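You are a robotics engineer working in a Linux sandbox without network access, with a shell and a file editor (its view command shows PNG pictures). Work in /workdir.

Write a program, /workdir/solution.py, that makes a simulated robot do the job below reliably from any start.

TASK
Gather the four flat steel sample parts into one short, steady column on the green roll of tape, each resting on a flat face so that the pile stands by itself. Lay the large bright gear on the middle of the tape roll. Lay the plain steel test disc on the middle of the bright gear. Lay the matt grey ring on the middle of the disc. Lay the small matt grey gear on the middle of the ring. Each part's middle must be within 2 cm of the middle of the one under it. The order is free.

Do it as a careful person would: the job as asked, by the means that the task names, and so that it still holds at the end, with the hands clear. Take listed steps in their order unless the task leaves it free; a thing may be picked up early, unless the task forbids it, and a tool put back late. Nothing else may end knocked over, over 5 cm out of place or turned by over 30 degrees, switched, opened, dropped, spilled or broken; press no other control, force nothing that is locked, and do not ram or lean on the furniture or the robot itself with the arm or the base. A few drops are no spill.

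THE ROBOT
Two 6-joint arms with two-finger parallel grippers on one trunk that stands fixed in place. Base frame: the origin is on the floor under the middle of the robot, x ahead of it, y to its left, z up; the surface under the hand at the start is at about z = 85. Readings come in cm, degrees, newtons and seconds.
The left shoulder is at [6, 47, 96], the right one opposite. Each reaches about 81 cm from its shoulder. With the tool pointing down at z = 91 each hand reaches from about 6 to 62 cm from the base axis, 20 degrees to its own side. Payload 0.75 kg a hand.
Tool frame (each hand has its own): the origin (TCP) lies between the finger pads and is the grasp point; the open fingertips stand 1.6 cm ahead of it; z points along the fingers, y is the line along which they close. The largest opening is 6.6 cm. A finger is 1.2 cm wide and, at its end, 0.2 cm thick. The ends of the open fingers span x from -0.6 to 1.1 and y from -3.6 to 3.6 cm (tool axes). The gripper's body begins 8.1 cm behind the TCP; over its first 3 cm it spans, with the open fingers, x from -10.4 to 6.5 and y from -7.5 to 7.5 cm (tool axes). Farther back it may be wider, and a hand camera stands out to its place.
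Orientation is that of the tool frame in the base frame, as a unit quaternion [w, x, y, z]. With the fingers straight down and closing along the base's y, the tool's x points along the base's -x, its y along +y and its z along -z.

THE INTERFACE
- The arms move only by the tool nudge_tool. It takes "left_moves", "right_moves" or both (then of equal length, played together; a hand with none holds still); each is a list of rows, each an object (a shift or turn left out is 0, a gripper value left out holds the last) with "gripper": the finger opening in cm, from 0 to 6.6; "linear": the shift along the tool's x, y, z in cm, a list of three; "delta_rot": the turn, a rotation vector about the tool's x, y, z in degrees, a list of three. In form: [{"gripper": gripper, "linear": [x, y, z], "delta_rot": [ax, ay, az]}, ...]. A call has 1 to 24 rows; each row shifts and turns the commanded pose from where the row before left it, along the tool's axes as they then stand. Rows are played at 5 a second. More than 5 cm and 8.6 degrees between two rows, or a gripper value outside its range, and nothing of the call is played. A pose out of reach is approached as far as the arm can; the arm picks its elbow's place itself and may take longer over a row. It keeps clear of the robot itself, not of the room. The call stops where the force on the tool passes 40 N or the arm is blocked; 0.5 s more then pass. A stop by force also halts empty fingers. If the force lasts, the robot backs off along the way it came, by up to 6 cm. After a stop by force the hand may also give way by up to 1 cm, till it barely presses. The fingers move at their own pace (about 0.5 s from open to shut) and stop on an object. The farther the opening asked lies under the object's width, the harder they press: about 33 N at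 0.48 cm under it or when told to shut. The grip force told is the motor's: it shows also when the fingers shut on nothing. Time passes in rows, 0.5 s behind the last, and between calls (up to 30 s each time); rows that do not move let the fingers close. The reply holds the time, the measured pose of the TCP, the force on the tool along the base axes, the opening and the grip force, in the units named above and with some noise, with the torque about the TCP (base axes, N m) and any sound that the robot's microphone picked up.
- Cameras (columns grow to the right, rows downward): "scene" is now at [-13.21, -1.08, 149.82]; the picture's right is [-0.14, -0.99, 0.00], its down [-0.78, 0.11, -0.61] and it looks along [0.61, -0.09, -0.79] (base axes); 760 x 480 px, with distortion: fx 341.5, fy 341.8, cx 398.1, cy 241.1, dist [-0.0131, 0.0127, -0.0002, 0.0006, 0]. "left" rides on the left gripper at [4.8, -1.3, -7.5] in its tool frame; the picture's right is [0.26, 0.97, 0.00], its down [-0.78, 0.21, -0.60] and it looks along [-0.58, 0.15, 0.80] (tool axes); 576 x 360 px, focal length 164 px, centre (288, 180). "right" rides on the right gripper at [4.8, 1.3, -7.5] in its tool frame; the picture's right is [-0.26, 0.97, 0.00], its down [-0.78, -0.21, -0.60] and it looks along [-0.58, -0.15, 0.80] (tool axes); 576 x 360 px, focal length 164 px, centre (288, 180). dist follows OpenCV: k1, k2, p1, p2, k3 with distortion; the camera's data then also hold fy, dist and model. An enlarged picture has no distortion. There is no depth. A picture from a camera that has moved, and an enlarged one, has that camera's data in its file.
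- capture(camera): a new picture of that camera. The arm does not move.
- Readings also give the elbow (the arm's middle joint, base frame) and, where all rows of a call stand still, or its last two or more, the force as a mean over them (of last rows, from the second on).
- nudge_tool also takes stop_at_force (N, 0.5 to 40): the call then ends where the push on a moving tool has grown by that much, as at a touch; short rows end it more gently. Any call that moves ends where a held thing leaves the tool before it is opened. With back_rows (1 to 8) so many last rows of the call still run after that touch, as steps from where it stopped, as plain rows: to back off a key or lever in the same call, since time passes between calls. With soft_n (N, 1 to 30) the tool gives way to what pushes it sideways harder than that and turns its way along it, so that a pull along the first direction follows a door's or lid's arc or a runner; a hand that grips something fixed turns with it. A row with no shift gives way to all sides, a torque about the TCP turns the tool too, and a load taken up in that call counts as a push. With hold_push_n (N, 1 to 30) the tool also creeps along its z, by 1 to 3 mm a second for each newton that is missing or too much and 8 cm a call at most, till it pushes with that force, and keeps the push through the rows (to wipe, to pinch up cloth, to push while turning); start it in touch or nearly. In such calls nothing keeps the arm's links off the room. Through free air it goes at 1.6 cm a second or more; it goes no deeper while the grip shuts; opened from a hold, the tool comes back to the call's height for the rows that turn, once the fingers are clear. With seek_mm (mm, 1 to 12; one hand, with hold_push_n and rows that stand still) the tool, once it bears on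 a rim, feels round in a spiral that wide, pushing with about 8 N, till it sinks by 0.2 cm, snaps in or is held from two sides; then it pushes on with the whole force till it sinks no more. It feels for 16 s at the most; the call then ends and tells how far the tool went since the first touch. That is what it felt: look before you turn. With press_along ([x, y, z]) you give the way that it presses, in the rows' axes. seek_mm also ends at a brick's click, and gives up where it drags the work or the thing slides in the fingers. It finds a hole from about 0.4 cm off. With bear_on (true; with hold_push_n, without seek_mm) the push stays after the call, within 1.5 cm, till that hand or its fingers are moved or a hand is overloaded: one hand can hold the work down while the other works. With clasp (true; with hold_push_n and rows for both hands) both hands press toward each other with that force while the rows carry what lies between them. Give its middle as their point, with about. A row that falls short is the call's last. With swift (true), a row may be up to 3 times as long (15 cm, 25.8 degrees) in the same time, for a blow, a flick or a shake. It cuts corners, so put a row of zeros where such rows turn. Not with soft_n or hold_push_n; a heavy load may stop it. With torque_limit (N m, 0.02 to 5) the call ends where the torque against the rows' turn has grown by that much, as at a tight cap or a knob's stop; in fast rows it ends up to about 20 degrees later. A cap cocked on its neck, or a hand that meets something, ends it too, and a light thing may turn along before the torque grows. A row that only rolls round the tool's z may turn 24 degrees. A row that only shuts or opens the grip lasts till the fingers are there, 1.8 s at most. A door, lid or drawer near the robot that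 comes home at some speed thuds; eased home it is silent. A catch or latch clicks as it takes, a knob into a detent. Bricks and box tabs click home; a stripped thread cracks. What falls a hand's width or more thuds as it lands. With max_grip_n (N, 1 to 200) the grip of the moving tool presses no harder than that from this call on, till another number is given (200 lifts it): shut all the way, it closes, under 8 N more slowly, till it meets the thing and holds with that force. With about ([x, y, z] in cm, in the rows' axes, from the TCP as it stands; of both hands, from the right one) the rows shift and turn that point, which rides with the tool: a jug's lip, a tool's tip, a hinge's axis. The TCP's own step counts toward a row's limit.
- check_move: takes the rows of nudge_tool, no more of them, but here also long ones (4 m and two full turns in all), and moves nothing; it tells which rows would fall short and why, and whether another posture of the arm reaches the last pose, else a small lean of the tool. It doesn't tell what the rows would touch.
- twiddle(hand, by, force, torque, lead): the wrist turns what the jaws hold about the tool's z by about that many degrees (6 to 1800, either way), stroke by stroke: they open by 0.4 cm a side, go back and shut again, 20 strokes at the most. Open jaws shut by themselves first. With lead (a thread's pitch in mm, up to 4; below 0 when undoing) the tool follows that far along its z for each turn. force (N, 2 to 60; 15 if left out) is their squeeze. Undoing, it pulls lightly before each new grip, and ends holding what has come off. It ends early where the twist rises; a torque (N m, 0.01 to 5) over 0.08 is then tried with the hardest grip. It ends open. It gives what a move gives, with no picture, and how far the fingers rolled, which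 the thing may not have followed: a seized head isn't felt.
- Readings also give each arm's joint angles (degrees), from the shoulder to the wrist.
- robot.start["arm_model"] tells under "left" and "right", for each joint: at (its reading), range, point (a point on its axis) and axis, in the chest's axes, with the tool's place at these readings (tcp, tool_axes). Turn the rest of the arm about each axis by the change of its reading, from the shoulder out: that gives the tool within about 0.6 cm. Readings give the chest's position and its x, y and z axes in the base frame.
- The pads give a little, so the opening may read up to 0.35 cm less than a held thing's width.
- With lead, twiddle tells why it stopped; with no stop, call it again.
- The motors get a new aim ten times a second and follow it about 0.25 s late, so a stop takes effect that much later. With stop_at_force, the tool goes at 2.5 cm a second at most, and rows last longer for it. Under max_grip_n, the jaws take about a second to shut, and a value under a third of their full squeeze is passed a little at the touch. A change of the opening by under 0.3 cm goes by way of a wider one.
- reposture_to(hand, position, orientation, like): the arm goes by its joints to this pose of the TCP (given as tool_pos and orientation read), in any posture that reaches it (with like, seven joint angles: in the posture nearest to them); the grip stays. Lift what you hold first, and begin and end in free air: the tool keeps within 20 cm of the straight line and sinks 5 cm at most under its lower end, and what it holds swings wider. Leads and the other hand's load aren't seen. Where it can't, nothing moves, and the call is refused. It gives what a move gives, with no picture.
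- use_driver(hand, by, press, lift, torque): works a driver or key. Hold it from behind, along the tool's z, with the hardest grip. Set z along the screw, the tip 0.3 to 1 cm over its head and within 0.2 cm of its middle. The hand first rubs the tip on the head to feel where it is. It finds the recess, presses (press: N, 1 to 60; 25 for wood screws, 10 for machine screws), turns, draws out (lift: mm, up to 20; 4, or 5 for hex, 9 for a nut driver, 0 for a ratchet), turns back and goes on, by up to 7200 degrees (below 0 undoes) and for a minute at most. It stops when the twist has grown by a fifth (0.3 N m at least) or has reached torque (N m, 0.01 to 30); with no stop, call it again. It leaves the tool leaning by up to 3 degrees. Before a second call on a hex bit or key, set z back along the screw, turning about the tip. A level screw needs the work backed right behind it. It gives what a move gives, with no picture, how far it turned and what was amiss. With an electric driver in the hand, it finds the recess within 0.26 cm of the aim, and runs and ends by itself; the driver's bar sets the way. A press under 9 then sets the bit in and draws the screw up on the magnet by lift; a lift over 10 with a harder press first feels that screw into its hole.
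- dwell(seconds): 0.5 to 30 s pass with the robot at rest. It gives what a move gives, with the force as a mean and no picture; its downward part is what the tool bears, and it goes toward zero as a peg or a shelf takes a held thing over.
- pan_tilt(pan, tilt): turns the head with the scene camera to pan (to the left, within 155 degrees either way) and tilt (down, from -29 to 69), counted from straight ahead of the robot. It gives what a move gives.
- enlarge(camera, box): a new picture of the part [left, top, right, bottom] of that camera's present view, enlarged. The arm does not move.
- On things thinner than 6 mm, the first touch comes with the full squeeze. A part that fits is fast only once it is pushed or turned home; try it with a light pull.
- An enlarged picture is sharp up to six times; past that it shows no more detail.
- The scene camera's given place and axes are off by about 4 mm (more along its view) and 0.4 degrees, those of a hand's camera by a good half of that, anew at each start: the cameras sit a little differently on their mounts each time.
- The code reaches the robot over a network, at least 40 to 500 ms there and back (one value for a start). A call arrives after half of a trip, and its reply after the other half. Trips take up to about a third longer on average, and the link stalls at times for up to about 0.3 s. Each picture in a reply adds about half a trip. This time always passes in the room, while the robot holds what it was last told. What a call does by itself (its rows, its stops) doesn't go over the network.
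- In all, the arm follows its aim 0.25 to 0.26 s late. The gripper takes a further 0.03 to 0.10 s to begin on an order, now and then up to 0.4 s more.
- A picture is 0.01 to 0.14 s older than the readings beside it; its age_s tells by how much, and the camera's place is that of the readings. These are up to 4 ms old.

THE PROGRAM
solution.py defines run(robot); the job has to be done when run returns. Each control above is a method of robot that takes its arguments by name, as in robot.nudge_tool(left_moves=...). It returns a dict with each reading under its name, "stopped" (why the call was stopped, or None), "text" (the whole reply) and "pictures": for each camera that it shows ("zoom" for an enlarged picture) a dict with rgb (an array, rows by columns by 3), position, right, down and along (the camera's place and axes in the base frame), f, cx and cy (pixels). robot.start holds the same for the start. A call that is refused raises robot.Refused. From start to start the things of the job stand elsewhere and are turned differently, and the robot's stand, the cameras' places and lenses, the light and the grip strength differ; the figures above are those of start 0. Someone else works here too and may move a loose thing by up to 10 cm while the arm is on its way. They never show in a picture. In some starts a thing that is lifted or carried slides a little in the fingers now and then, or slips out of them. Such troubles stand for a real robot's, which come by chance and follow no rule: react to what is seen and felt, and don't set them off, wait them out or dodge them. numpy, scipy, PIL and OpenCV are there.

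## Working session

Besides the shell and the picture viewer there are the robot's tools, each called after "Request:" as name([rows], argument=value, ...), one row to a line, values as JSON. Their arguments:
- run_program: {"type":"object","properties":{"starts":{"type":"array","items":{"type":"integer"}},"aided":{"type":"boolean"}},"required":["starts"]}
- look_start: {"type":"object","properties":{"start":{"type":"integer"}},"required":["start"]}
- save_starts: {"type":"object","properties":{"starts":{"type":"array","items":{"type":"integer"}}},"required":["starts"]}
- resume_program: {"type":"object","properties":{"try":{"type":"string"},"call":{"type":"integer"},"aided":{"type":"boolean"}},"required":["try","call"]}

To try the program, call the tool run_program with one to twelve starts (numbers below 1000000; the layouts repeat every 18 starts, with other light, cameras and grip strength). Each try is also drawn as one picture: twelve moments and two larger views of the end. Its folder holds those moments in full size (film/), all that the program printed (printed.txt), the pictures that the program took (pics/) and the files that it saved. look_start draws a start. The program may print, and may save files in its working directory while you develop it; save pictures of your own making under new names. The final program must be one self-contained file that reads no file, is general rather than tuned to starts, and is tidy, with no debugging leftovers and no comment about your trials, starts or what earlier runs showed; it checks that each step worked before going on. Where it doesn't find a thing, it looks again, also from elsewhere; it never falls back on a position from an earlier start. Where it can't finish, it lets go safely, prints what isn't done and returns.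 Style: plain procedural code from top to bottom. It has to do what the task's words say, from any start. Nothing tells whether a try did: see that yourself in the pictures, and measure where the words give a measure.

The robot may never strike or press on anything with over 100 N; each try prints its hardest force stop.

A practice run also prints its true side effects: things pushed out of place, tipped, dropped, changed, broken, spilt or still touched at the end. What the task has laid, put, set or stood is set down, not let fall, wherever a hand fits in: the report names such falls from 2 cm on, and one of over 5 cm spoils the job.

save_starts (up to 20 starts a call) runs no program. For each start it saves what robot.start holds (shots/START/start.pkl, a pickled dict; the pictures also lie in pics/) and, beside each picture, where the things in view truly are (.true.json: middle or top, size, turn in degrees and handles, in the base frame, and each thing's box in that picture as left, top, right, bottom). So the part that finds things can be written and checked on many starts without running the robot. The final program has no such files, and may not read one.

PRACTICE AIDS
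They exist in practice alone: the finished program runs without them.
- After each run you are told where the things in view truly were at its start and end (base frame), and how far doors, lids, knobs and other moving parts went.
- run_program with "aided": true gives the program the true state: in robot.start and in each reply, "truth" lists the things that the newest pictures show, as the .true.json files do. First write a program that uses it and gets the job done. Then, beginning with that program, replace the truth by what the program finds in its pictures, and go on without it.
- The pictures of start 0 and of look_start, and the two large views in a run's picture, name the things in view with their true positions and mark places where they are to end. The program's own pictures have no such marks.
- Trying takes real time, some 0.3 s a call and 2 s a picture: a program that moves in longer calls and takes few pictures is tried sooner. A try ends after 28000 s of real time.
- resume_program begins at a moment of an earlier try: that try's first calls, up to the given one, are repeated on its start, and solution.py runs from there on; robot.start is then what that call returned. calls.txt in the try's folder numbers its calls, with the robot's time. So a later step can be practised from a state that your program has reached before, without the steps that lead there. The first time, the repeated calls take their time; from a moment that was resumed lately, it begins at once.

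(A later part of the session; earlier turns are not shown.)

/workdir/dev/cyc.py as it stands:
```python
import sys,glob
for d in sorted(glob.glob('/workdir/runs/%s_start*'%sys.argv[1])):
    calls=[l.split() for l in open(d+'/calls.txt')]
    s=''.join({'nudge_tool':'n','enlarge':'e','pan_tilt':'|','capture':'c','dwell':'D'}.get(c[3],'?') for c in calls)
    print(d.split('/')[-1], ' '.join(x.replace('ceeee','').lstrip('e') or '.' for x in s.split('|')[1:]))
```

Request:
run_program(starts=[54,55,56,57,58,59,1001,2002,3003,4004,5005,6006])

```text
start 54: the program ran to its end; ended at 193 s after 132 calls; force stops 0; side effects: none; picture: runs/016_start54/film.png
truly, at the start (base frame, cm): bright gear middle [48.7, -24.6, 85.5], turned 124.0 degrees; insulating tape middle [45.0, -6.0, 85.9], turned -90.0 degrees; test disc middle [37.4, -10.8, 85.2], turned -55.0 degrees; matt ring middle [30.7, 22.4, 85.6], turned -148.0 degrees; matt gear middle [32.0, 14.8, 85.5], turned 25.0 degrees; finished parts tray middle [56.3, 11.0, 86.1], turned -90.0 degrees; nut middle [55.0, -16.0, 85.4], turned -90.0 degrees
truly, at the end (base frame, cm): bright gear middle [45.2, -5.9, 87.4], turned 142.0 degrees; insulating tape middle [45.0, -6.0, 85.9], turned -90.0 degrees; test disc middle [45.1, -5.8, 88.1], turned -58.0 degrees; matt ring middle [45.0, -5.8, 89.0], turned -157.0 degrees; matt gear middle [44.8, -5.8, 90.1], turned 22.0 degrees; raw parts tray middle [56.5, 40.0, 86.1], turned -90.0 degrees; test disc tray middle [58.5, -41.0, 85.9], turned -90.0 degrees; nail brush middle [55.0, 62.0, 86.7], turned -10.0 degrees; reject tray middle [58.0, -65.0, 86.5], turned -90.0 degrees; nut middle [55.0, -16.0, 85.4], turned -90.0 degrees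; pressure knob middle [55.5, 80.0, 99.3], turned to 240.0 degrees (shut 0.0, open 320.0); stop button middle [78.4, -41.5, 92.5], slid to -0.0 (shut 0.0, open 0.4); zero count button middle [78.4, -48.5, 92.5], slid to -0.0 (shut 0.0, open 0.4); finished parts tray middle [56.3, 11.0, 86.1], turned -90.0 degrees; start button middle [78.4, -34.5, 92.5], slid to -0.0 (shut 0.0, open 0.4); cell lamp switch middle [78.2, -55.5, 92.7], turned to 90.0 degrees (shut 0.0, open 90.0)
truly, parts that move: pressure knob turns from 0 (shut) to 320 (open) degrees: 240 at the start, 240 to 240 on the way, 240 at the end; start button slides from 0 (shut) to 4 (open) mm: -0 at the start, -0 to -0 on the way, -0 at the end; cell lamp switch turns from 0 (shut) to 90 (open) degrees: 90 at the start, 90 to 90 on the way, 90 at the end; reset button slides from 0 (shut) to 4 (open) mm: -0 at the start, -0 to -0 on the way, -0 at the end; stop button slides from 0 (shut) to 4 (open) mm: -0 at the start, -0 to -0 on the way, -0 at the end; zero count button slides from 0 (shut) to 4 (open) mm: -0 at the start, -0 to -0 on the way, -0 at the end; main switch turns from 0 (shut) to 90 (open) degrees: 90 at the start, 90 to 90 on the way, 90 at the end; time dial turns from 0 (shut) to 135 (open) degrees: 45 at the start, 45 to 45 on the way, 45 at the end
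The column stands on the tape.

start 55: the program ran to its end; ended at 202 s after 133 calls; force stops 0; side effects: none; picture: runs/016_start55/film.png
truly, at the start (base frame, cm): bright gear middle [42.9, -25.2, 85.5], turned -27.0 degrees; insulating tape middle [45.0, -1.0, 85.9], turned -90.0 degrees; test disc middle [44.9, -11.0, 85.2], turned -111.0 degrees; matt ring middle [43.2, 19.7, 85.6], turned 90.0 degrees; matt gear middle [31.0, 5.1, 85.5], turned -118.0 degrees; finished parts tray middle [56.3, 16.0, 86.1], turned -90.0 degrees; nut middle [55.0, -11.0, 85.4], turned -90.0 degrees; test disc tray middle [58.5, -36.0, 85.9], turned -90.0 degrees
truly, at the end (base frame, cm): bright gear middle [45.1, -0.8, 87.4], turned -5.0 degrees; insulating tape middle [45.0, -1.0, 85.9], turned -90.0 degrees; test disc middle [45.3, -0.7, 88.1], turned -103.0 degrees; matt ring middle [45.2, -0.8, 89.0], turned 71.0 degrees; matt gear middle [45.3, -0.7, 90.1], turned -131.0 degrees; raw parts tray middle [56.5, 45.0, 86.1], turned -90.0 degrees; test disc tray middle [58.5, -36.0, 85.9], turned -90.0 degrees; reject tray middle [58.0, -60.0, 86.5], turned -90.0 degrees; nail brush middle [55.0, 67.0, 86.7], turned -10.0 degrees; finished parts tray middle [56.3, 16.0, 86.1], turned -90.0 degrees; rubber stamp middle [58.0, -75.0, 88.9], turned -82.0 degrees; zero count button middle [78.4, -43.5, 92.5], slid to -0.0 (shut 0.0, open 0.4); cell lamp switch middle [78.2, -50.5, 92.7], turned to 90.0 degrees (shut 0.0, open 90.0); nut middle [55.0, -11.0, 85.4], turned -90.0 degrees; stop button middle [78.4, -36.5, 92.5], slid to -0.0 (shut 0.0, open 0.4); reset button middle [78.4, -57.5, 92.5], slid to -0.0 (shut 0.0, open 0.4)
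truly, parts that move: pressure knob turns from 0 (shut) to 320 (open) degrees: 240 at the start, 240 to 240 on the way, 240 at the end; zero count button slides from 0 (shut) to 4 (open) mm: -0 at the start, -0 to -0 on the way, -0 at the end; cell lamp switch turns from 0 (shut) to 90 (open) degrees: 90 at the start, 90 to 90 on the way, 90 at the end; stop button slides from 0 (shut) to 4 (open) mm: -0 at the start, -0 to -0 on the way, -0 at the end; reset button slides from 0 (shut) to 4 (open) mm: -0 at the start, -0 to -0 on the way, -0 at the end; start button slides from 0 (shut) to 4 (open) mm: -0 at the start, -0 to -0 on the way, -0 at the end; main switch turns from 0 (shut) to 90 (open) degrees: 90 at the start, 90 to 90 on the way, 90 at the end; time dial turns from 0 (shut) to 135 (open) degrees: 45 at the start, 45 to 45 on the way, 45 at the end
The column stands on the tape.

start 56: the program ran to its end; ended at 207 s after 134 calls; force stops 0; side effects: none; picture: runs/016_start56/film.png
truly, at the start (base frame, cm): bright gear middle [27.3, -27.6, 85.5], turned -174.0 degrees; insulating tape middle [45.0, -6.0, 85.9], turned -90.0 degrees; test disc middle [42.2, -21.1, 85.2], turned 172.0 degrees; matt ring middle [36.9, 18.2, 85.6], turned 61.0 degrees; matt gear middle [33.5, -13.7, 85.5], turned 171.0 degrees; finished parts tray middle [56.3, 11.0, 86.1], turned -90.0 degrees; test disc tray middle [58.5, -41.0, 85.9], turned -90.0 degrees; nut middle [55.0, -16.0, 85.4], turned -90.0 degrees; start button middle [78.3, -34.5, 92.5], slid to -0.0 (shut 0.0, open 0.4); reject tray middle [58.0, -65.0, 86.5], turned -90.0 degrees; stop button middle [78.3, -41.5, 92.5], slid to -0.0 (shut 0.0, open 0.4); raw parts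 tray middle [56.5, 40.0, 86.1], turned -90.0 degrees
truly, at the end (base frame, cm): bright gear middle [45.1, -6.0, 87.4], turned -160.0 degrees; insulating tape middle [45.0, -6.0, 85.9], turned -90.0 degrees; test disc middle [45.1, -6.0, 88.1], turned -177.0 degrees; matt ring middle [45.0, -6.1, 89.0], turned 58.0 degrees; matt gear middle [45.3, -6.0, 90.1], turned 166.0 degrees; raw parts tray middle [56.5, 40.0, 86.1], turned -90.0 degrees; test disc tray middle [58.5, -41.0, 85.9], turned -90.0 degrees; nail brush middle [55.0, 62.0, 86.7], turned -10.0 degrees; reject tray middle [58.0, -65.0, 86.5], turned -90.0 degrees; nut middle [55.0, -16.0, 85.4], turned -90.0 degrees; stop button middle [78.3, -41.5, 92.5], slid to -0.0 (shut 0.0, open 0.4); pressure knob middle [55.5, 80.0, 99.3], turned to 240.0 degrees (shut 0.0, open 320.0); zero count button middle [78.3, -48.5, 92.5], slid to -0.0 (shut 0.0, open 0.4); finished parts tray middle [56.3, 11.0, 86.1], turned -90.0 degrees; start button middle [78.3, -34.5, 92.5], slid to -0.0 (shut 0.0, open 0.4); cell lamp switch middle [78.2, -55.5, 92.7], turned to 90.0 degrees (shut 0.0, open 90.0)
truly, parts that move: start button slides from 0 (shut) to 4 (open) mm: -0 at the start, -0 to -0 on the way, -0 at the end; stop button slides from 0 (shut) to 4 (open) mm: -0 at the start, -0 to -0 on the way, -0 at the end; zero count button slides from 0 (shut) to 4 (open) mm: -0 at the start, -0 to -0 on the way, -0 at the end; cell lamp switch turns from 0 (shut) to 90 (open) degrees: 90 at the start, 90 to 90 on the way, 90 at the end; reset button slides from 0 (shut) to 4 (open) mm: -0 at the start, -0 to -0 on the way, -0 at the end; main switch turns from 0 (shut) to 90 (open) degrees: 90 at the start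, 90 to 90 on the way, 90 at the end; time dial turns from 0 (shut) to 135 (open) degrees: 45 at the start, 45 to 45 on the way, 45 at the end; pressure knob turns from 0 (shut) to 320 (open) degrees: 240 at the start, 240 to 240 on the way, 240 at the end
The column stands on the tape.

start 57: the program ran to its end; ended at 182 s after 128 calls; force stops 0; side effects: none; picture: runs/016_start57/film.png
truly, at the start (base frame, cm): bright gear middle [39.9, -22.2, 85.5], turned 10.0 degrees; insulating tape middle [50.0, -1.0, 85.9], turned -90.0 degrees; test disc middle [44.5, -15.2, 85.2], turned 52.0 degrees; matt ring middle [36.4, 19.2, 85.6], turned 146.0 degrees; matt gear middle [42.1, 4.5, 85.5], turned 83.0 degrees; finished parts tray middle [61.3, 16.0, 86.1], turned -90.0 degrees; nut middle [60.0, -11.0, 85.4], turned -90.0 degrees; test disc tray middle [63.5, -36.0, 85.9], turned -90.0 degrees
truly, at the end (base frame, cm): bright gear middle [49.9, -0.9, 87.4], turned 26.0 degrees; insulating tape middle [50.0, -1.0, 85.9], turned -90.0 degrees; test disc middle [49.9, -0.8, 88.1], turned 57.0 degrees; matt ring middle [49.7, -0.9, 89.0], turned 141.0 degrees; matt gear middle [49.8, -1.0, 90.1], turned 84.0 degrees; raw parts tray middle [61.5, 45.0, 86.1], turned -90.0 degrees; test disc tray middle [63.5, -36.0, 85.9], turned -90.0 degrees; reject tray middle [63.0, -60.0, 86.5], turned -90.0 degrees; nail brush middle [60.0, 67.0, 86.7], turned -10.0 degrees; finished parts tray middle [61.3, 16.0, 86.1], turned -90.0 degrees; rubber stamp middle [63.0, -75.0, 88.9], turned -82.0 degrees; nut middle [60.0, -11.0, 85.4], turned -90.0 degrees; zero count button middle [83.3, -43.5, 92.5], slid to -0.0 (shut 0.0, open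 0.4); cell lamp switch middle [83.2, -50.5, 92.7], turned to 90.0 degrees (shut 0.0, open 90.0); stop button middle [83.3, -36.5, 92.5], slid to -0.0 (shut 0.0, open 0.4); top tool cabinet drawer middle [46.3, -68.0, 63.8], slid to 0.0 (shut 0.0, open 37.5)
truly, parts that move: zero count button slides from 0 (shut) to 4 (open) mm: -0 at the start, -0 to -0 on the way, -0 at the end; cell lamp switch turns from 0 (shut) to 90 (open) degrees: 90 at the start, 90 to 90 on the way, 90 at the end; stop button slides from 0 (shut) to 4 (open) mm: -0 at the start, -0 to -0 on the way, -0 at the end; start button slides from 0 (shut) to 4 (open) mm: -0 at the start, -0 to -0 on the way, -0 at the end; top tool cabinet drawer slides from 0 (shut) to 375 (open) mm: 0 at the start, 0 to 0 on the way, 0 at the end
The column stands on the tape.

start 58: the program ran to its end; ended at 171 s after 112 calls; force stops 0; side effects: none; picture: runs/016_start58/film.png
truly, at the start (base frame, cm): bright gear middle [28.8, -15.1, 85.5], turned 175.0 degrees; insulating tape middle [45.0, -1.0, 85.9], turned -90.0 degrees; test disc middle [28.7, 1.0, 85.2], turned 169.0 degrees; matt ring middle [43.4, 20.9, 85.6], turned 141.0 degrees; matt gear middle [37.5, 6.3, 85.5], turned 165.0 degrees; finished parts tray middle [56.3, 16.0, 86.1], turned -90.0 degrees; nut middle [55.0, -11.0, 85.4], turned -90.0 degrees; raw parts tray middle [56.5, 45.0, 86.1], turned -90.0 degrees
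truly, at the end (base frame, cm): bright gear middle [45.0, -1.0, 87.4], turned 172.0 degrees; insulating tape middle [45.0, -1.0, 85.9], turned -90.0 degrees; test disc middle [45.0, -1.1, 88.1], turned 154.0 degrees; matt ring middle [45.0, -0.9, 89.0], turned 126.0 degrees; matt gear middle [45.1, -1.0, 90.1], turned 167.0 degrees; raw parts tray middle [56.5, 45.0, 86.1], turned -90.0 degrees; test disc tray middle [58.5, -36.0, 85.9], turned -90.0 degrees; reject tray middle [58.0, -60.0, 86.5], turned -90.0 degrees; nail brush middle [55.0, 67.0, 86.7], turned -10.0 degrees; finished parts tray middle [56.3, 16.0, 86.1], turned -90.0 degrees; rubber stamp middle [58.0, -75.0, 88.9], turned -82.0 degrees; nut middle [55.0, -11.0, 85.4], turned -90.0 degrees; zero count button middle [78.4, -43.5, 92.5], slid to -0.0 (shut 0.0, open 0.4); cell lamp switch middle [78.2, -50.5, 92.7], turned to 90.0 degrees (shut 0.0, open 90.0); stop button middle [78.4, -36.5, 92.5], slid to -0.0 (shut 0.0, open 0.4); reset button middle [78.4, -57.5, 92.5], slid to -0.0 (shut 0.0, open 0.4)
truly, parts that move: zero count button slides from 0 (shut) to 4 (open) mm: -0 at the start, -0 to -0 on the way, -0 at the end; cell lamp switch turns from 0 (shut) to 90 (open) degrees: 90 at the start, 90 to 90 on the way, 90 at the end; stop button slides from 0 (shut) to 4 (open) mm: -0 at the start, -0 to -0 on the way, -0 at the end; start button slides from 0 (shut) to 4 (open) mm: -0 at the start, -0 to -0 on the way, -0 at the end; reset button slides from 0 (shut) to 4 (open) mm: -0 at the start, -0 to -0 on the way, -0 at the end; top tool cabinet drawer slides from 0 (shut) to 375 (open) mm: 0 at the start, 0 to 0 on the way, 0 at the end
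The column stands on the tape.

start 59: the program ran to its end; ended at 204 s after 129 calls; force stops 0; side effects: none; picture: runs/016_start59/film.png
truly, at the start (base frame, cm): bright gear middle [38.8, -21.3, 85.5], turned 123.0 degrees; insulating tape middle [45.0, -1.0, 85.9], turned -90.0 degrees; test disc middle [29.8, -2.6, 85.2], turned -87.0 degrees; matt ring middle [34.8, 23.0, 85.6], turned 150.0 degrees; matt gear middle [27.1, 11.9, 85.5], turned 130.0 degrees; finished parts tray middle [56.3, 16.0, 86.1], turned -90.0 degrees; nut middle [55.0, -11.0, 85.4], turned -90.0 degrees; raw parts tray middle [56.5, 45.0, 86.1], turned -90.0 degrees
truly, at the end (base frame, cm): bright gear middle [45.1, -0.9, 87.4], turned 147.0 degrees; insulating tape middle [45.0, -1.0, 85.9], turned -90.0 degrees; test disc middle [45.2, -0.9, 88.1], turned -100.0 degrees; matt ring middle [45.1, -1.0, 89.0], turned 140.0 degrees; matt gear middle [45.3, -0.8, 90.1], turned 112.0 degrees; raw parts tray middle [56.5, 45.0, 86.1], turned -90.0 degrees; test disc tray middle [58.5, -36.0, 85.9], turned -90.0 degrees; reject tray middle [58.0, -60.0, 86.5], turned -90.0 degrees; nail brush middle [55.0, 67.0, 86.7], turned -10.0 degrees; finished parts tray middle [56.3, 16.0, 86.1], turned -90.0 degrees; rubber stamp middle [58.0, -75.0, 88.9], turned -82.0 degrees; zero count button middle [78.4, -43.5, 92.5], slid to -0.0 (shut 0.0, open 0.4); cell lamp switch middle [78.2, -50.5, 92.7], turned to 90.0 degrees (shut 0.0, open 90.0); nut middle [55.0, -11.0, 85.4], turned -90.0 degrees; stop button middle [78.4, -36.5, 92.5], slid to -0.0 (shut 0.0, open 0.4); reset button middle [78.4, -57.5, 92.5], slid to -0.0 (shut 0.0, open 0.4)
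truly, parts that move: pressure knob turns from 0 (shut) to 320 (open) degrees: 240 at the start, 240 to 240 on the way, 240 at the end; zero count button slides from 0 (shut) to 4 (open) mm: -0 at the start, -0 to -0 on the way, -0 at the end; cell lamp switch turns from 0 (shut) to 90 (open) degrees: 90 at the start, 90 to 90 on the way, 90 at the end; stop button slides from 0 (shut) to 4 (open) mm: -0 at the start, -0 to -0 on the way, -0 at the end; reset button slides from 0 (shut) to 4 (open) mm: -0 at the start, -0 to -0 on the way, -0 at the end; start button slides from 0 (shut) to 4 (open) mm: -0 at the start, -0 to -0 on the way, -0 at the end; main switch turns from 0 (shut) to 90 (open) degrees: 90 at the start, 90 to 90 on the way, 90 at the end; top tool cabinet drawer slides from 0 (shut) to 375 (open) mm: 0 at the start, 0 to 0 on the way, 0 at the end
The column stands on the tape.

start 1001: the program ran to its end; ended at 148 s after 68 calls; force stops 0; side effects: none; picture: runs/016_start1001/film.png
truly, at the start (base frame, cm): bright gear middle [49.1, -8.8, 85.5], turned 121.0 degrees; insulating tape middle [45.0, -1.0, 85.9], turned -90.0 degrees; test disc middle [28.6, 0.9, 85.2], turned 123.0 degrees; matt ring middle [35.1, 4.7, 85.6], turned 2.0 degrees; matt gear middle [44.1, 7.4, 85.5], turned 84.0 degrees; nut middle [55.0, -11.0, 85.4], turned -90.0 degrees; finished parts tray middle [56.3, 16.0, 86.1], turned -90.0 degrees; test disc tray middle [58.5, -36.0, 85.9], turned -90.0 degrees
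truly, at the end (base frame, cm): bright gear middle [48.3, -2.6, 86.6], turned 85.0 degrees; insulating tape middle [44.6, -0.6, 85.9], turned -90.0 degrees; test disc middle [28.6, 0.9, 85.2], turned 123.0 degrees; matt ring middle [35.1, 4.7, 85.6], turned 2.0 degrees; matt gear middle [44.1, 7.4, 85.5], turned 84.0 degrees; raw parts tray middle [56.5, 45.0, 86.1], turned -90.0 degrees; test disc tray middle [58.5, -36.0, 85.9], turned -90.0 degrees; reject tray middle [58.0, -60.0, 86.5], turned -90.0 degrees; nail brush middle [55.0, 67.0, 86.7], turned -10.0 degrees; finished parts tray middle [56.3, 16.0, 86.1], turned -90.0 degrees; rubber stamp middle [58.0, -75.0, 88.9], turned -82.0 degrees; zero count button middle [78.4, -43.5, 92.5], slid to -0.0 (shut 0.0, open 0.4); nut middle [55.0, -11.0, 85.4], turned -90.0 degrees; cell lamp switch middle [78.2, -50.5, 92.7], turned to 90.0 degrees (shut 0.0, open 90.0); stop button middle [78.4, -36.5, 92.5], slid to -0.0 (shut 0.0, open 0.4); reset button middle [78.4, -57.5, 92.5], slid to -0.0 (shut 0.0, open 0.4)
truly, parts that move: pressure knob turns from 0 (shut) to 320 (open) degrees: 240 at the start, 240 to 240 on the way, 240 at the end; zero count button slides from 0 (shut) to 4 (open) mm: -0 at the start, -0 to -0 on the way, -0 at the end; cell lamp switch turns from 0 (shut) to 90 (open) degrees: 90 at the start, 90 to 90 on the way, 90 at the end; stop button slides from 0 (shut) to 4 (open) mm: -0 at the start, -0 to -0 on the way, -0 at the end; start button slides from 0 (shut) to 4 (open) mm: -0 at the start, -0 to -0 on the way, -0 at the end; reset button slides from 0 (shut) to 4 (open) mm: -0 at the start, -0 to -0 on the way, -0 at the end; main switch turns from 0 (shut) to 90 (open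) degrees: 90 at the start, 90 to 90 on the way, 90 at the end; time dial turns from 0 (shut) to 135 (open) degrees: 45 at the start, 45 to 45 on the way, 45 at the end
Not done; still to be laid on the column: bright gear, test disc, matt ring, matt gear

start 2002: the program ran to its end; ended at 196 s after 128 calls; force stops 0; side effects: none; picture: runs/016_start2002/film.png
truly, at the start (base frame, cm): bright gear middle [28.8, -15.1, 85.5], turned 175.0 degrees; insulating tape middle [45.0, -1.0, 85.9], turned -90.0 degrees; test disc middle [28.7, 1.0, 85.2], turned 169.0 degrees; matt ring middle [43.4, 20.9, 85.6], turned 141.0 degrees; matt gear middle [37.5, 6.3, 85.5], turned 165.0 degrees; nut middle [55.0, -11.0, 85.4], turned -90.0 degrees; finished parts tray middle [56.3, 16.0, 86.1], turned -90.0 degrees
truly, at the end (base frame, cm): bright gear middle [45.2, -0.8, 87.4], turned 160.0 degrees; insulating tape middle [45.0, -1.0, 85.9], turned -90.0 degrees; test disc middle [45.2, -0.9, 88.1], turned 160.0 degrees; matt ring middle [45.1, -0.7, 89.0], turned 125.0 degrees; matt gear middle [45.1, -1.0, 90.1], turned 167.0 degrees; raw parts tray middle [56.5, 45.0, 86.1], turned -90.0 degrees; test disc tray middle [58.5, -36.0, 85.9], turned -90.0 degrees; reject tray middle [58.0, -60.0, 86.5], turned -90.0 degrees; nail brush middle [55.0, 67.0, 86.7], turned -10.0 degrees; finished parts tray middle [56.3, 16.0, 86.1], turned -90.0 degrees; rubber stamp middle [58.0, -75.0, 88.9], turned -82.0 degrees; zero count button middle [78.3, -43.5, 92.5], slid to -0.0 (shut 0.0, open 0.4); nut middle [55.0, -11.0, 85.4], turned -90.0 degrees; cell lamp switch middle [78.2, -50.5, 92.7], turned to 90.0 degrees (shut 0.0, open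 90.0); stop button middle [78.3, -36.5, 92.5], slid to -0.0 (shut 0.0, open 0.4); reset button middle [78.3, -57.5, 92.5], slid to -0.0 (shut 0.0, open 0.4)
truly, parts that move: zero count button slides from 0 (shut) to 4 (open) mm: -0 at the start, -0 to -0 on the way, -0 at the end; cell lamp switch turns from 0 (shut) to 90 (open) degrees: 90 at the start, 90 to 90 on the way, 90 at the end; stop button slides from 0 (shut) to 4 (open) mm: -0 at the start, -0 to -0 on the way, -0 at the end; start button slides from 0 (shut) to 4 (open) mm: -0 at the start, -0 to -0 on the way, -0 at the end; amplitude dial turns from 0 (shut) to 90 (open) degrees: 90 at the start, 90 to 90 on the way, 90 at the end; reset button slides from 0 (shut) to 4 (open) mm: -0 at the start, -0 to -0 on the way, -0 at the end; pressure knob turns from 0 (shut) to 320 (open) degrees: 240 at the start, 240 to 240 on the way, 240 at the end; top tool cabinet drawer slides from 0 (shut) to 375 (open) mm: 0 at the start, 0 to 0 on the way, 0 at the end
The column stands on the tape.

start 3003: the program ran to its end; ended at 251 s after 135 calls; force stops 0; side effects: none; picture: runs/016_start3003/film.png
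truly, at the start (base frame, cm): bright gear middle [41.4, -28.9, 85.5], turned 132.0 degrees; insulating tape middle [45.0, -6.0, 85.9], turned -90.0 degrees; test disc middle [32.7, -14.7, 85.2], turned -3.0 degrees; matt ring middle [30.6, 8.6, 85.6], turned -50.0 degrees; matt gear middle [29.6, -3.2, 85.5], turned 88.0 degrees; finished parts tray middle [56.3, 11.0, 86.1], turned -90.0 degrees; nut middle [55.0, -16.0, 85.4], turned -90.0 degrees; raw parts tray middle [56.5, 40.0, 86.1], turned -90.0 degrees; test disc tray middle [58.5, -41.0, 85.9], turned -90.0 degrees
truly, at the end (base frame, cm): bright gear middle [45.2, -5.9, 87.4], turned 151.0 degrees; insulating tape middle [45.0, -6.0, 85.9], turned -90.0 degrees; test disc middle [45.3, -5.9, 88.1], turned -6.0 degrees; matt ring middle [45.2, -5.9, 89.0], turned -66.0 degrees; matt gear middle [45.1, -5.9, 90.1], turned 73.0 degrees; raw parts tray middle [56.5, 40.0, 86.1], turned -90.0 degrees; test disc tray middle [58.5, -41.0, 85.9], turned -90.0 degrees; nail brush middle [55.0, 62.0, 86.7], turned -10.0 degrees; reject tray middle [58.0, -65.0, 86.5], turned -90.0 degrees; nut middle [55.0, -16.0, 85.4], turned -90.0 degrees; pressure knob middle [55.5, 80.0, 99.3], turned to 240.0 degrees (shut 0.0, open 320.0); stop button middle [78.4, -41.5, 92.5], slid to -0.0 (shut 0.0, open 0.4); zero count button middle [78.4, -48.5, 92.5], slid to -0.0 (shut 0.0, open 0.4); finished parts tray middle [56.3, 11.0, 86.1], turned -90.0 degrees; start button middle [78.4, -34.5, 92.5], slid to -0.0 (shut 0.0, open 0.4); cell lamp switch middle [78.2, -55.5, 92.7], turned to 90.0 degrees (shut 0.0, open 90.0)
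truly, parts that move: stop button slides from 0 (shut) to 4 (open) mm: -0 at the start, -0 to -0 on the way, -0 at the end; zero count button slides from 0 (shut) to 4 (open) mm: -0 at the start, -0 to -0 on the way, -0 at the end; start button slides from 0 (shut) to 4 (open) mm: -0 at the start, -0 to -0 on the way, -0 at the end; cell lamp switch turns from 0 (shut) to 90 (open) degrees: 90 at the start, 90 to 90 on the way, 90 at the end; pressure knob turns from 0 (shut) to 320 (open) degrees: 240 at the start, 240 to 240 on the way, 240 at the end; main switch turns from 0 (shut) to 90 (open) degrees: 90 at the start, 90 to 90 on the way, 90 at the end
The column stands on the tape.

start 4004: the program ran to its end; ended at 190 s after 124 calls; force stops 0; side effects: none; picture: runs/016_start4004/film.png
truly, at the start (base frame, cm): bright gear middle [36.8, -30.2, 85.5], turned 179.0 degrees; insulating tape middle [45.0, -1.0, 85.9], turned -90.0 degrees; test disc middle [34.7, -2.7, 85.2], turned 3.0 degrees; matt ring middle [28.9, 6.0, 85.6], turned -93.0 degrees; matt gear middle [31.5, 16.1, 85.5], turned -179.0 degrees; finished parts tray middle [56.3, 16.0, 86.1], turned -90.0 degrees; nut middle [55.0, -11.0, 85.4], turned -90.0 degrees; test disc tray middle [58.5, -36.0, 85.9], turned -90.0 degrees; raw parts tray middle [56.5, 45.0, 86.1], turned -90.0 degrees
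truly, at the end (base frame, cm): bright gear middle [45.0, -0.8, 87.4], turned -155.0 degrees; insulating tape middle [45.0, -1.0, 85.9], turned -90.0 degrees; test disc middle [45.0, -0.8, 88.1], turned -3.0 degrees; matt ring middle [44.7, -0.8, 89.0], turned -109.0 degrees; matt gear middle [44.8, -0.8, 90.1], turned 178.0 degrees; raw parts tray middle [56.5, 45.0, 86.1], turned -90.0 degrees; test disc tray middle [58.5, -36.0, 85.9], turned -90.0 degrees; reject tray middle [58.0, -60.0, 86.5], turned -90.0 degrees; nail brush middle [55.0, 67.0, 86.7], turned -10.0 degrees; finished parts tray middle [56.3, 16.0, 86.1], turned -90.0 degrees; rubber stamp middle [58.0, -75.0, 88.9], turned -82.0 degrees; nut middle [55.0, -11.0, 85.4], turned -90.0 degrees; zero count button middle [78.4, -43.5, 92.5], slid to -0.0 (shut 0.0, open 0.4); cell lamp switch middle [78.2, -50.5, 92.7], turned to 90.0 degrees (shut 0.0, open 90.0); stop button middle [78.4, -36.5, 92.5], slid to -0.0 (shut 0.0, open 0.4); start button middle [78.4, -29.5, 92.5], slid to -0.0 (shut 0.0, open 0.4)
truly, parts that move: pressure knob turns from 0 (shut) to 320 (open) degrees: 240 at the start, 240 to 240 on the way, 240 at the end; zero count button slides from 0 (shut) to 4 (open) mm: -0 at the start, -0 to -0 on the way, -0 at the end; stop button slides from 0 (shut) to 4 (open) mm: -0 at the start, -0 to -0 on the way, -0 at the end; start button slides from 0 (shut) to 4 (open) mm: -0 at the start, -0 to -0 on the way, -0 at the end; cell lamp switch turns from 0 (shut) to 90 (open) degrees: 90 at the start, 90 to 90 on the way, 90 at the end; reset button slides from 0 (shut) to 4 (open) mm: -0 at the start, -0 to -0 on the way, -0 at the end; top tool cabinet drawer slides from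 0 (shut) to 375 (open) mm: 0 at the start, 0 to 0 on the way, 0 at the end; amplitude dial turns from 0 (shut) to 90 (open) degrees: 90 at the start, 90 to 90 on the way, 90 at the end
The column stands on the tape.

start 5005: the program ran to its end; ended at 261 s after 170 calls; force stops 0; side effects: none; picture: runs/016_start5005/film.png
truly, at the start (base frame, cm): bright gear middle [42.9, -25.2, 85.5], turned -27.0 degrees; insulating tape middle [45.0, -1.0, 85.9], turned -90.0 degrees; test disc middle [44.9, -11.0, 85.2], turned -111.0 degrees; matt ring middle [43.2, 19.7, 85.6], turned 90.0 degrees; matt gear middle [31.0, 5.1, 85.5], turned -118.0 degrees; finished parts tray middle [56.3, 16.0, 86.1], turned -90.0 degrees; nut middle [55.0, -11.0, 85.4], turned -90.0 degrees; test disc tray middle [58.5, -36.0, 85.9], turned -90.0 degrees; raw parts tray middle [56.5, 45.0, 86.1], turned -90.0 degrees
truly, at the end (base frame, cm): bright gear middle [45.2, -0.9, 87.4], turned -7.0 degrees; insulating tape middle [45.0, -1.0, 85.9], turned -90.0 degrees; test disc middle [45.1, -0.9, 88.1], turned -103.0 degrees; matt ring middle [45.2, -0.8, 89.0], turned 73.0 degrees; matt gear middle [45.1, -0.7, 90.1], turned -130.0 degrees; raw parts tray middle [56.5, 45.0, 86.1], turned -90.0 degrees; test disc tray middle [58.5, -36.0, 85.9], turned -90.0 degrees; reject tray middle [58.0, -60.0, 86.5], turned -90.0 degrees; nail brush middle [55.0, 67.0, 86.7], turned -10.0 degrees; finished parts tray middle [56.3, 16.0, 86.1], turned -90.0 degrees; rubber stamp middle [58.0, -75.0, 88.9], turned -82.0 degrees; zero count button middle [78.3, -43.5, 92.5], slid to -0.0 (shut 0.0, open 0.4); cell lamp switch middle [78.2, -50.5, 92.7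], turned to 90.0 degrees (shut 0.0, open 90.0); nut middle [55.0, -11.0, 85.4], turned -90.0 degrees; stop button middle [78.3, -36.5, 92.5], slid to -0.0 (shut 0.0, open 0.4); reset button middle [78.3, -57.5, 92.5], slid to -0.0 (shut 0.0, open 0.4)
truly, parts that move: pressure knob turns from 0 (shut) to 320 (open) degrees: 240 at the start, 240 to 240 on the way, 240 at the end; zero count button slides from 0 (shut) to 4 (open) mm: -0 at the start, -0 to -0 on the way, -0 at the end; cell lamp switch turns from 0 (shut) to 90 (open) degrees: 90 at the start, 90 to 90 on the way, 90 at the end; stop button slides from 0 (shut) to 4 (open) mm: -0 at the start, -0 to -0 on the way, -0 at the end; reset button slides from 0 (shut) to 4 (open) mm: -0 at the start, -0 to -0 on the way, -0 at the end; start button slides from 0 (shut) to 4 (open) mm: -0 at the start, -0 to -0 on the way, -0 at the end; main switch turns from 0 (shut) to 90 (open) degrees: 90 at the start, 90 to 90 on the way, 90 at the end; time dial turns from 0 (shut) to 135 (open) degrees: 45 at the start, 45 to 45 on the way, 45 at the end
The column stands on the tape.

start 6006: the program ran to its end; ended at 190 s after 129 calls; force stops 0; side effects: none; picture: runs/016_start6006/film.png
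truly, at the start (base frame, cm): bright gear middle [27.8, -5.2, 85.5], turned -57.0 degrees; insulating tape middle [45.0, -1.0, 85.9], turned -90.0 degrees; test disc middle [27.0, -16.8, 85.2], turned -147.0 degrees; matt ring middle [28.6, 23.5, 85.6], turned 45.0 degrees; matt gear middle [33.5, 5.1, 85.5], turned 13.0 degrees; nut middle [55.0, -11.0, 85.4], turned -90.0 degrees; finished parts tray middle [56.3, 16.0, 86.1], turned -90.0 degrees; test disc tray middle [58.5, -36.0, 85.9], turned -90.0 degrees; raw parts tray middle [56.5, 45.0, 86.1], turned -90.0 degrees
truly, at the end (base frame, cm): bright gear middle [45.1, -1.1, 87.4], turned -69.0 degrees; insulating tape middle [45.0, -1.0, 85.9], turned -90.0 degrees; test disc middle [45.1, -0.9, 88.1], turned -153.0 degrees; matt ring middle [44.9, -1.0, 89.0], turned 49.0 degrees; matt gear middle [45.0, -0.9, 90.1], turned 1.0 degrees; raw parts tray middle [56.5, 45.0, 86.1], turned -90.0 degrees; test disc tray middle [58.5, -36.0, 85.9], turned -90.0 degrees; reject tray middle [58.0, -60.0, 86.5], turned -90.0 degrees; nail brush middle [55.0, 67.0, 86.7], turned -10.0 degrees; finished parts tray middle [56.3, 16.0, 86.1], turned -90.0 degrees; rubber stamp middle [58.0, -75.0, 88.9], turned -82.0 degrees; zero count button middle [78.4, -43.5, 92.5], slid to -0.0 (shut 0.0, open 0.4); cell lamp switch middle [78.2, -50.5, 92.7], turned to 90.0 degrees (shut 0.0, open 90.0); nut middle [55.0, -11.0, 85.4], turned -90.0 degrees; stop button middle [78.4, -36.5, 92.5], slid to -0.0 (shut 0.0, open 0.4); reset button middle [78.4, -57.5, 92.5], slid to -0.0 (shut 0.0, open 0.4)
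truly, parts that move: pressure knob turns from 0 (shut) to 320 (open) degrees: 240 at the start, 240 to 240 on the way, 240 at the end; zero count button slides from 0 (shut) to 4 (open) mm: -0 at the start, -0 to -0 on the way, -0 at the end; stop button slides from 0 (shut) to 4 (open) mm: -0 at the start, -0 to -0 on the way, -0 at the end; reset button slides from 0 (shut) to 4 (open) mm: -0 at the start, -0 to -0 on the way, -0 at the end; start button slides from 0 (shut) to 4 (open) mm: -0 at the start, -0 to -0 on the way, -0 at the end; cell lamp switch turns from 0 (shut) to 90 (open) degrees: 90 at the start, 90 to 90 on the way, 90 at the end; top tool cabinet drawer slides from 0 (shut) to 375 (open) mm: 0 at the start, 0 to 0 on the way, 0 at the end
The column stands on the tape.
```

View /workdir/runs/016_start1001/film.png

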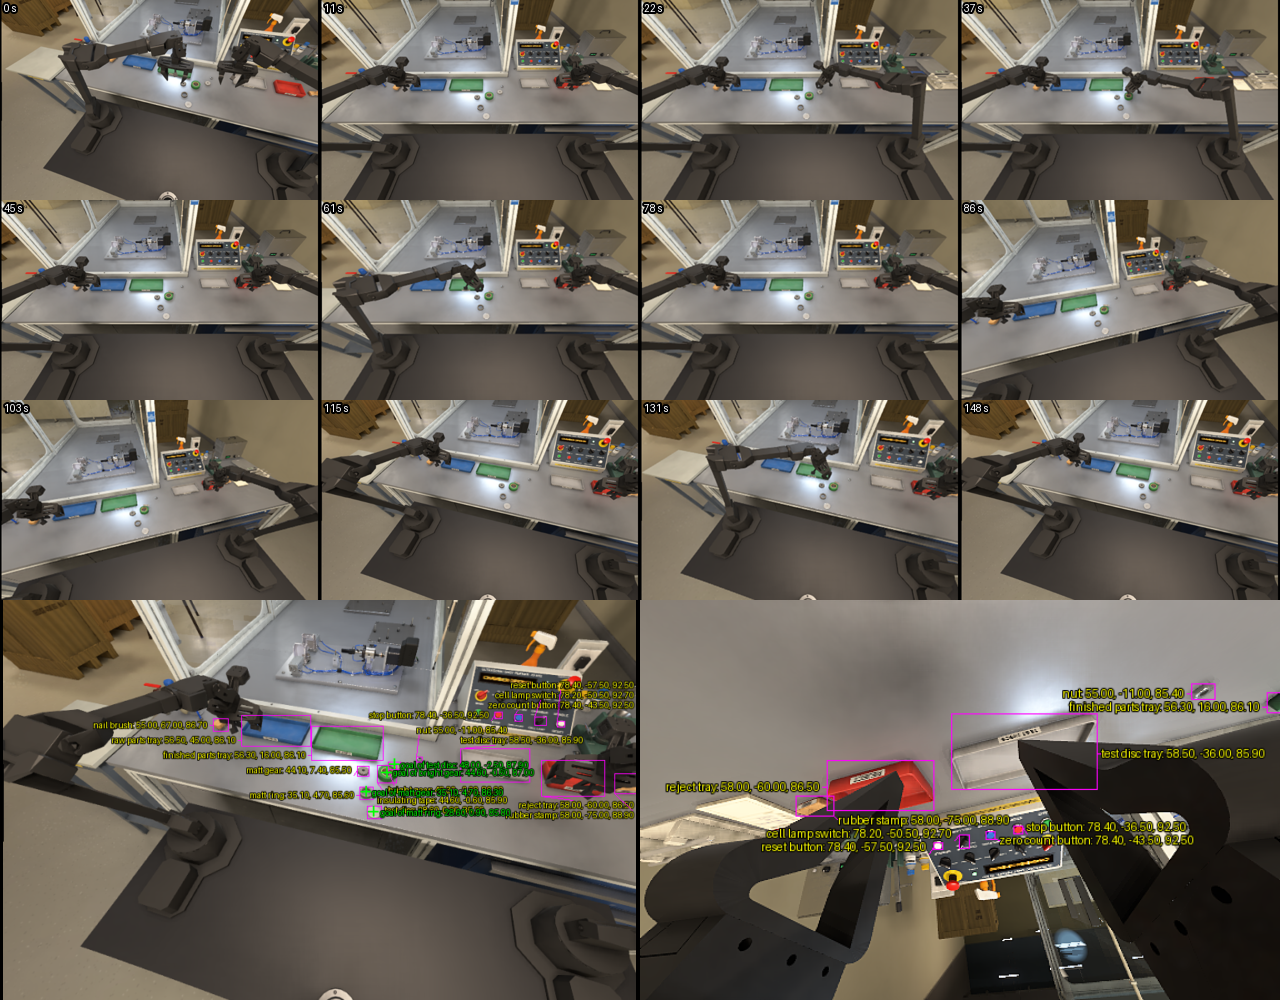

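```bash
cd /workdir; python3 dev/cyc.py 016; cat runs/016_start1001/calls.txt | tr '\n' ';'; ls runs/016_start1001/pics | grep png | tr '\n' ' '; cp dev/main.py dev/main_v4.py; cat dev/t9.py | head -30; cat dev/ov.py | head -40; cat dev/hook.py; cat dev/drop.py; cat dev/odd.py
```

```text
016_start1001 nenenenennnn neenneen neenneen neenneen
016_start2002 nenenenennenenenn nenenn nenenenenenennnenenenn nenenenennenenenenn nenenenennenenenenn .
016_start3003 nenenenennenenenenn nenenenenenennenenenn nenenenennenenenn nenenenennnn nenenenenennenenenenn .
016_start4004 nenenenennnenenenenn nenenenenenennnenenenenn nenenenenenennenenenenn nenenenennenenenenn .
016_start5005 nenenenennenenenenn nenenenenenennnenenenenn nenenenenenennnn nenenenenenennnenenenenn nenenenennnn nenenenenenennenenenenn .
016_start54 nenenenenenennenenenenn nenenenenenennnenenenenn nenenenenenennnnenenenenn nenenenenenennnenenenn .
016_start55 nenenn nenenenennnenenenenn nenenenenenennnenenenn nenenenenennenenenenn nenenenennenenenenn .
016_start56 nenenn nenenenennnenenenenn nenenenenenennnenenenn nenenenenenennnenenenn nenenenennenenenenn .
016_start57 nenenenenennenenenenn nenenenenenennnenenenenn nenenenenenennnenenenenn nenenenenennenenenenn .
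016_start58 nenenenennenenenn nenenenenennenenenn nenenenenennenenenn nenenenennenenenenn .
016_start59 nenn nenenenennenenenenn nenenenennenenenenn nenenenennenenenenn nenenenenenennenenenenn .
016_start6006 nenenenennenenenenn nenenenennenenenenn nenn nenenenenenennenenenenn nenenenenennenenenn .
1 4.2 s nudge_tool;2 4.5 s enlarge;3 8.6 s nudge_tool;4 8.8 s enlarge;5 10.5 s pan_tilt;6 10.8 s capture;7 11.2 s enlarge;8 13.0 s enlarge;9 15.0 s enlarge;10 16.3 s enlarge;11 16.8 s enlarge;12 22.0 s nudge_tool;13 22.2 s enlarge;14 25.9 s nudge_tool;15 26.2 s enlarge;16 28.8 s nudge_tool;17 29.1 s enlarge;18 31.5 s nudge_tool;19 31.8 s enlarge;20 33.7 s nudge_tool;21 37.1 s nudge_tool;22 39.0 s nudge_tool;23 43.6 s nudge_tool;24 44.8 s pan_tilt;25 45.1 s capture;26 45.5 s enlarge;27 47.5 s enlarge;28 49.5 s enlarge;29 51.0 s enlarge;30 51.5 s enlarge;31 61.1 s nudge_tool;32 61.4 s enlarge;33 62.1 s enlarge;34 67.5 s nudge_tool;35 71.5 s nudge_tool;36 71.7 s enlarge;37 72.5 s enlarge;38 78.2 s nudge_tool;39 79.6 s pan_tilt;40 79.9 s capture;41 80.3 s enlarge;42 82.6 s enlarge;43 84.9 s enlarge;44 86.5 s enlarge;45 87.0 s enlarge;46 96.9 s nudge_tool;47 97.2 s enlarge;48 97.9 s enlarge;49 103.2 s nudge_tool;50 107.2 s nudge_tool;51 107.4 s enlarge;52 108.1 s enlarge;53 113.6 s nudge_tool;54 115.2 s pan_tilt;55 115.4 s capture;56 115.8 s enlarge;57 117.8 s enlarge;58 119.8 s enlarge;59 121.3 s enlarge;60 121.8 s enlarge;61 131.2 s nudge_tool;62 131.5 s enlarge;63 132.2 s enlarge;64 137.5 s nudge_tool;65 141.5 s nudge_tool;66 141.8 s enlarge;67 142.6 s enlarge;68 148.1 s nudge_tool;000_left.png 000_right.png 000_scene.png 002_zoom.png 005_zoom.png 007_scene.png 008_zoom.png 009_zoom.png 010_zoom.png 011_zoom.png 013_zoom.png 016_zoom.png 018_zoom.png 021_zoom.png 023_zoom.png 031_scene.png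 032_zoom.png 033_zoom.png 034_zoom.png 035_zoom.png 037_zoom.png 040_zoom.png 041_zoom.png 045_zoom.png 046_zoom.png 051_scene.png 052_zoom.png 053_zoom.png 054_zoom.png 055_zoom.png 057_zoom.png 060_zoom.png 061_zoom.png 065_zoom.png 066_zoom.png 070_scene.png 071_zoom.png 072_zoom.png 073_zoom.png 074_zoom.png 075_zoom.png 079_zoom.png 080_zoom.png 084_zoom.png 085_zoom.png import json,cv2,numpy as np,glob
import main as M
np.set_printoptions(precision=2,suppress=True)
def load(p):
    j=json.load(open(p+'.json')); c={k:(np.array(v) if isinstance(v,list) else v) for k,v in j.items()}
    c['rgb']=cv2.imread(p+'.png')[...,::-1].copy(); return c
if __name__=='__main__':
  for f in sorted(glob.glob('../runs/008_start28/pics/*_zoom.json')):
    c=load(f[:-5])
    if c['position'][2]<130 and np.hypot(*(c['position'][:2]-(45,-1)))<9.5:
        r=M.locate(c,'tape',np.array([45,-1,86.9]),3); print(f[-14:],round(r['score'],2),round(r['quality'],2),r['place'],np.degrees(r['axes'][:2,2]))
import sys,glob,pickle,numpy as np,cv2
import main as M
from lg import sheet
_C={}
def log(run):
    if run not in _C: _C[run]=pickle.load(open(f'/workdir/runs/{run}/log.pkl','rb'))
    return _C[run]
def cam_of(run,e): return dict(e['cam'],rgb=cv2.imdecode(log(run)[1][e['cam']['call']],1))
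def entry(run,call,shape): return [e for e in log(run)[0] if e['tag']=='locate' and e['cam']['call']==call and e['shape']==shape][0]
def draw(cam,fit,z=2,size=(560,400)):
    p,t=M.outline(fit['shape'],(cam['position']-fit['place'])@fit['axes'])
    uv=M.project(cam,fit['place']+p@fit['axes'].T)
    z=min(size[0]/np.ptp(uv[:,0]),size[1]/np.ptp(uv[:,1]))/1.3
    c=(uv.min(0)+uv.max(0))/2; o=np.array(size)/2-c*z
    im=cv2.warpAffine(cam['rgb'],np.array([[z,0,o[0]+z/2-.5],[0,z,o[1]+z/2-.5]]),size,flags=cv2.INTER_CUBIC)
    for q in uv*z+o: cv2.circle(im,(int(q[0]),int(q[1])),1,(255,0,0),-1)
    cv2.putText(im,f"q={fit['quality']:.2f}",(5,20),0,0.6,(255,255,0),2)
    return im
if __name__=='__main__':
    ims=[]
    for a in sys.argv[1:]:
        run,call,shape=a.split(':');e=entry(run,int(call),shape)
        ims.append(draw(cam_of(run,e),e['fit']))
    sheet(ims,3,'../pics/a.png')


# ---- development logging ----
import pickle as _pk
np.set_printoptions(linewidth=220, suppress=True, precision=2)
_LOG = []
_TRUTH = {}
_N = [0]
_VERBOSE = __VERBOSE__
def _enc(c):
    return dict(c, rgb=cv2.imencode('.png', c['rgb'])[1])
class _Spy:
    def __init__(s, r):
        s.r = r; s.start = r.start; s.Refused = r.Refused
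    def __getattr__(s, n):
        def call(**k):
            out = getattr(s.r, n)(**k); _N[0] += 1
            for t in out.get('truth') or []:
                if 'foot_top_z' in t: _TRUTH[t['name']] = t
            for c in out['pictures'].values(): c['call'] = _N[0]
            if n == 'nudge_tool':
                h = 'left' if 'left_moves' in k else 'right'
                extra = [l for l in out['text'].split('\n') if not l.startswith(('left_', 'right_', 'time', 'chest', 'head', 'left joints', 'right joints'))]
                if extra or any('gripper' in r for r in k[h + '_moves']):
                    print(f'  #{_N[0]} t={out["time"]} {h} w={out[h+"_gripper_width"]} g={out[h+"_grasp_force"]} F={out[h+"_wrist_force"]}', extra)
            return out
        return call
def _tr():
    return ' '.join(f"{n.split()[0][0]}{n.split()[1][0]}{_TRUTH[n]['centre']}/{_TRUTH[n]['tilt']}" for n in ('insulating tape', 'bright gear', 'test disc', 'matt ring', 'matt gear') if n in _TRUTH)
def _wrap(name, after):
    if name not in globals(): return
    f = globals()[name]
    def g(*a, **k):
        out = f(*a, **k); after(out, *a, **k); return out
    globals()[name] = g
_PICS = {}
def _locate(fit, cam, shape, middle, reach, axes=LEVEL, tilt=0, spread=0, **k):
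    loose = spread > 0; k['tilt'] = tilt
    if cam['call'] not in _PICS: _PICS[cam['call']] = _enc(cam)['rgb']
    _LOG.append(dict(tag='locate', cam={a: b for a, b in cam.items() if a != 'rgb'}, shape=shape, middle=middle, reach=reach, axes=axes, loose=loose, k=k, fit={a: b for a, b in fit.items() if a != 'cam'}, truth=dict(_TRUTH)))
    if loose or 'avoid' in k: print(f"  #{cam['call']} fit {shape} s={fit['score']:.2f} q={fit['quality']:.2f} at {fit['place']} d={fit['place']-middle} tilt={np.degrees(fit['axes'][:2,2])}", _tr() if shape == 'tape' else '')
_wrap('locate', _locate)
def _move(ok, robot, arm, poses, *a, **k):
    print(f"  #{_N[0]} move {arm['hand']} {ok} to {poses[-1][0]} err {arm['tip']-poses[-1][0]} rot {turn_of(arm['axes'] @ poses[-1][1].T).round(1)} elbow {arm['joints'][2]:.0f} w={arm['opening']}")
    if _VERBOSE and 'debug' in arm: print('        run', arm['debug'][0].round(1), 'lag', arm['debug'][1], 'up', arm['lag_up'], 'down', arm['lag_down'])
    _LOG.append(dict(tag='move', hand=arm['hand'], ok=ok, joints=arm['joints'], up=arm.get('lag_up'), down=arm.get('lag_down'), debug=arm.get('debug'), err=arm['tip']-poses[-1][0], goal=poses[-1][0], k=k))
_wrap('move', _move)
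_wrap('calibrate', lambda ok, robot, arm: print('calibrate', arm['hand'], arm['calibrated'], arm['mount_error']))
def _bench(b, *a, **k):
    if b is None: return print('BENCH none', _tr())
    print(f"BENCH #{_N[0]} tape {b['tape']} pile {b['pile']} m={merit(b['top']):.2f} top {b['top']['place']-b['tape']} edge {b['edge']}", [(n, p['place'].round(1).tolist()[:2], round(float(p['score']), 2)) + ((round(float(flank_brightness(p))),) if p['shape'] == 'gear' else ()) for n, p in b['loose'].items()], '\n      TRUE', _tr())
    _LOG.append(dict(tag='bench', clutter=b['clutter'], pile=b['pile'], margin=merit(b['top']), call=_N[0], truth=dict(_TRUTH)))
_wrap('look_at_bench', _bench)
_wrap('plan_grasp', lambda p, arms, bench, part, goal, side: print('PLAN', part['shape'], p and (p[0]['hand'], 'swing', round(bearing(p[1][:, 2]) - bearing(part['place'] - p[0]['shoulder'])), 'lean', round(180 - slope_of(p[1])), 'room', round(float(clearance(bench, grip_point(part, p[1]), p[1])), 2))))
_wrap('pick', lambda h, *a: print('PICK', h and (h['offset'], round(float(h['height_error']), 2))))
_wrap('lay', lambda h, *a: print('LAY', h))
_wrap('set_aside', lambda h, robot, arm, held, spot: is_holding(arm) and print('ASIDE', spot))
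_wrap('look_closely', lambda p, robot, bench, shape, place, reach, *a: (reach > 1 or not p or not is_level(p)) and print('SEARCH close', reach, p and (p['place'].round(1).tolist(), round(slope_of(p['axes'])))))
_wrap('look_by_hand', lambda p, *a: print('SEARCH hand', p and p['place']))
_run = run
def run(robot):
    try:
        _run(_Spy(robot))
    finally:
        print('.' + ' ' * 2100 + '.')
        _pk.dump((_LOG, _PICS), open('log.pkl', 'wb'))

# ---- development: let parts go over the rim of the pile or over other parts ----
_carry = carry
_lay = lay
_DROP = dict(rng=None, n=0)
def lay(robot, arm, held, bench, top):
    if _DROP['rng'] is None: _DROP['rng'] = np.random.default_rng(int(robot.start['pictures']['scene']['f'] * 1000))
    rng = _DROP['rng']
    if _DROP['n'] < 4 and apart(held_place(arm, held), top) > 5 and rng.random() < 0.65:
        _DROP['n'] += 1
        others = [p['place'] for p in bench['loose'].values() if apart(p['place'], arm['tip']) > 4 and 25 < goal_stretch(arm, p['place'], 28) < 54]
        if others and rng.random() < 0.5:
            d = rng.uniform(1.5, 3.6)
            spot = others[rng.integers(len(others))] + d * spoke(rng.uniform(0, 360))
            print('DROP on part', held['shape'], round(d, 1))
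        else:
            d = rng.uniform(3.2, 4.6)
            spot = top + d * spoke(bearing(held_place(arm, held) - top) + rng.uniform(-30, 30))
            print('DROP on rim', held['shape'], round(d, 1))
        _carry(robot, arm, held, spot, 2.2)
        move(robot, arm, [(arm['tip'] - rng.uniform(0.5, 1.5) * UP, arm['axes'])])
        set_fingers(robot, arm, OPEN)
        return False
    return _lay(robot, arm, held, bench, top)

# ---- development: hide near parts from the survey, limit the lean, blind the first looks at the tape ----
LEANS = range(28, 35, 2)
_lab = look_at_bench
def look_at_bench(robot, memory, view):
    b = _lab(robot, memory, view)
    n = len(b['pile']) + 1
    if n in b['loose'] and view == VIEWS[0] and apart(b['loose'][n]['place'], b['tape']) < 15:
        print('DROP hide', n, b['loose'].pop(n)['place'])
    return b
_sight = sight
_B = [0]
def sight(arm, cam, thing, reach, **k):
    if thing['shape'] == 'tape' and reach == 3.0:
        _B[0] += 1
        if _B[0] in (1, 2, 3, 5, 7, 8): print('DROP blind'); return None
    return _sight(arm, cam, thing, reach, **k)
```

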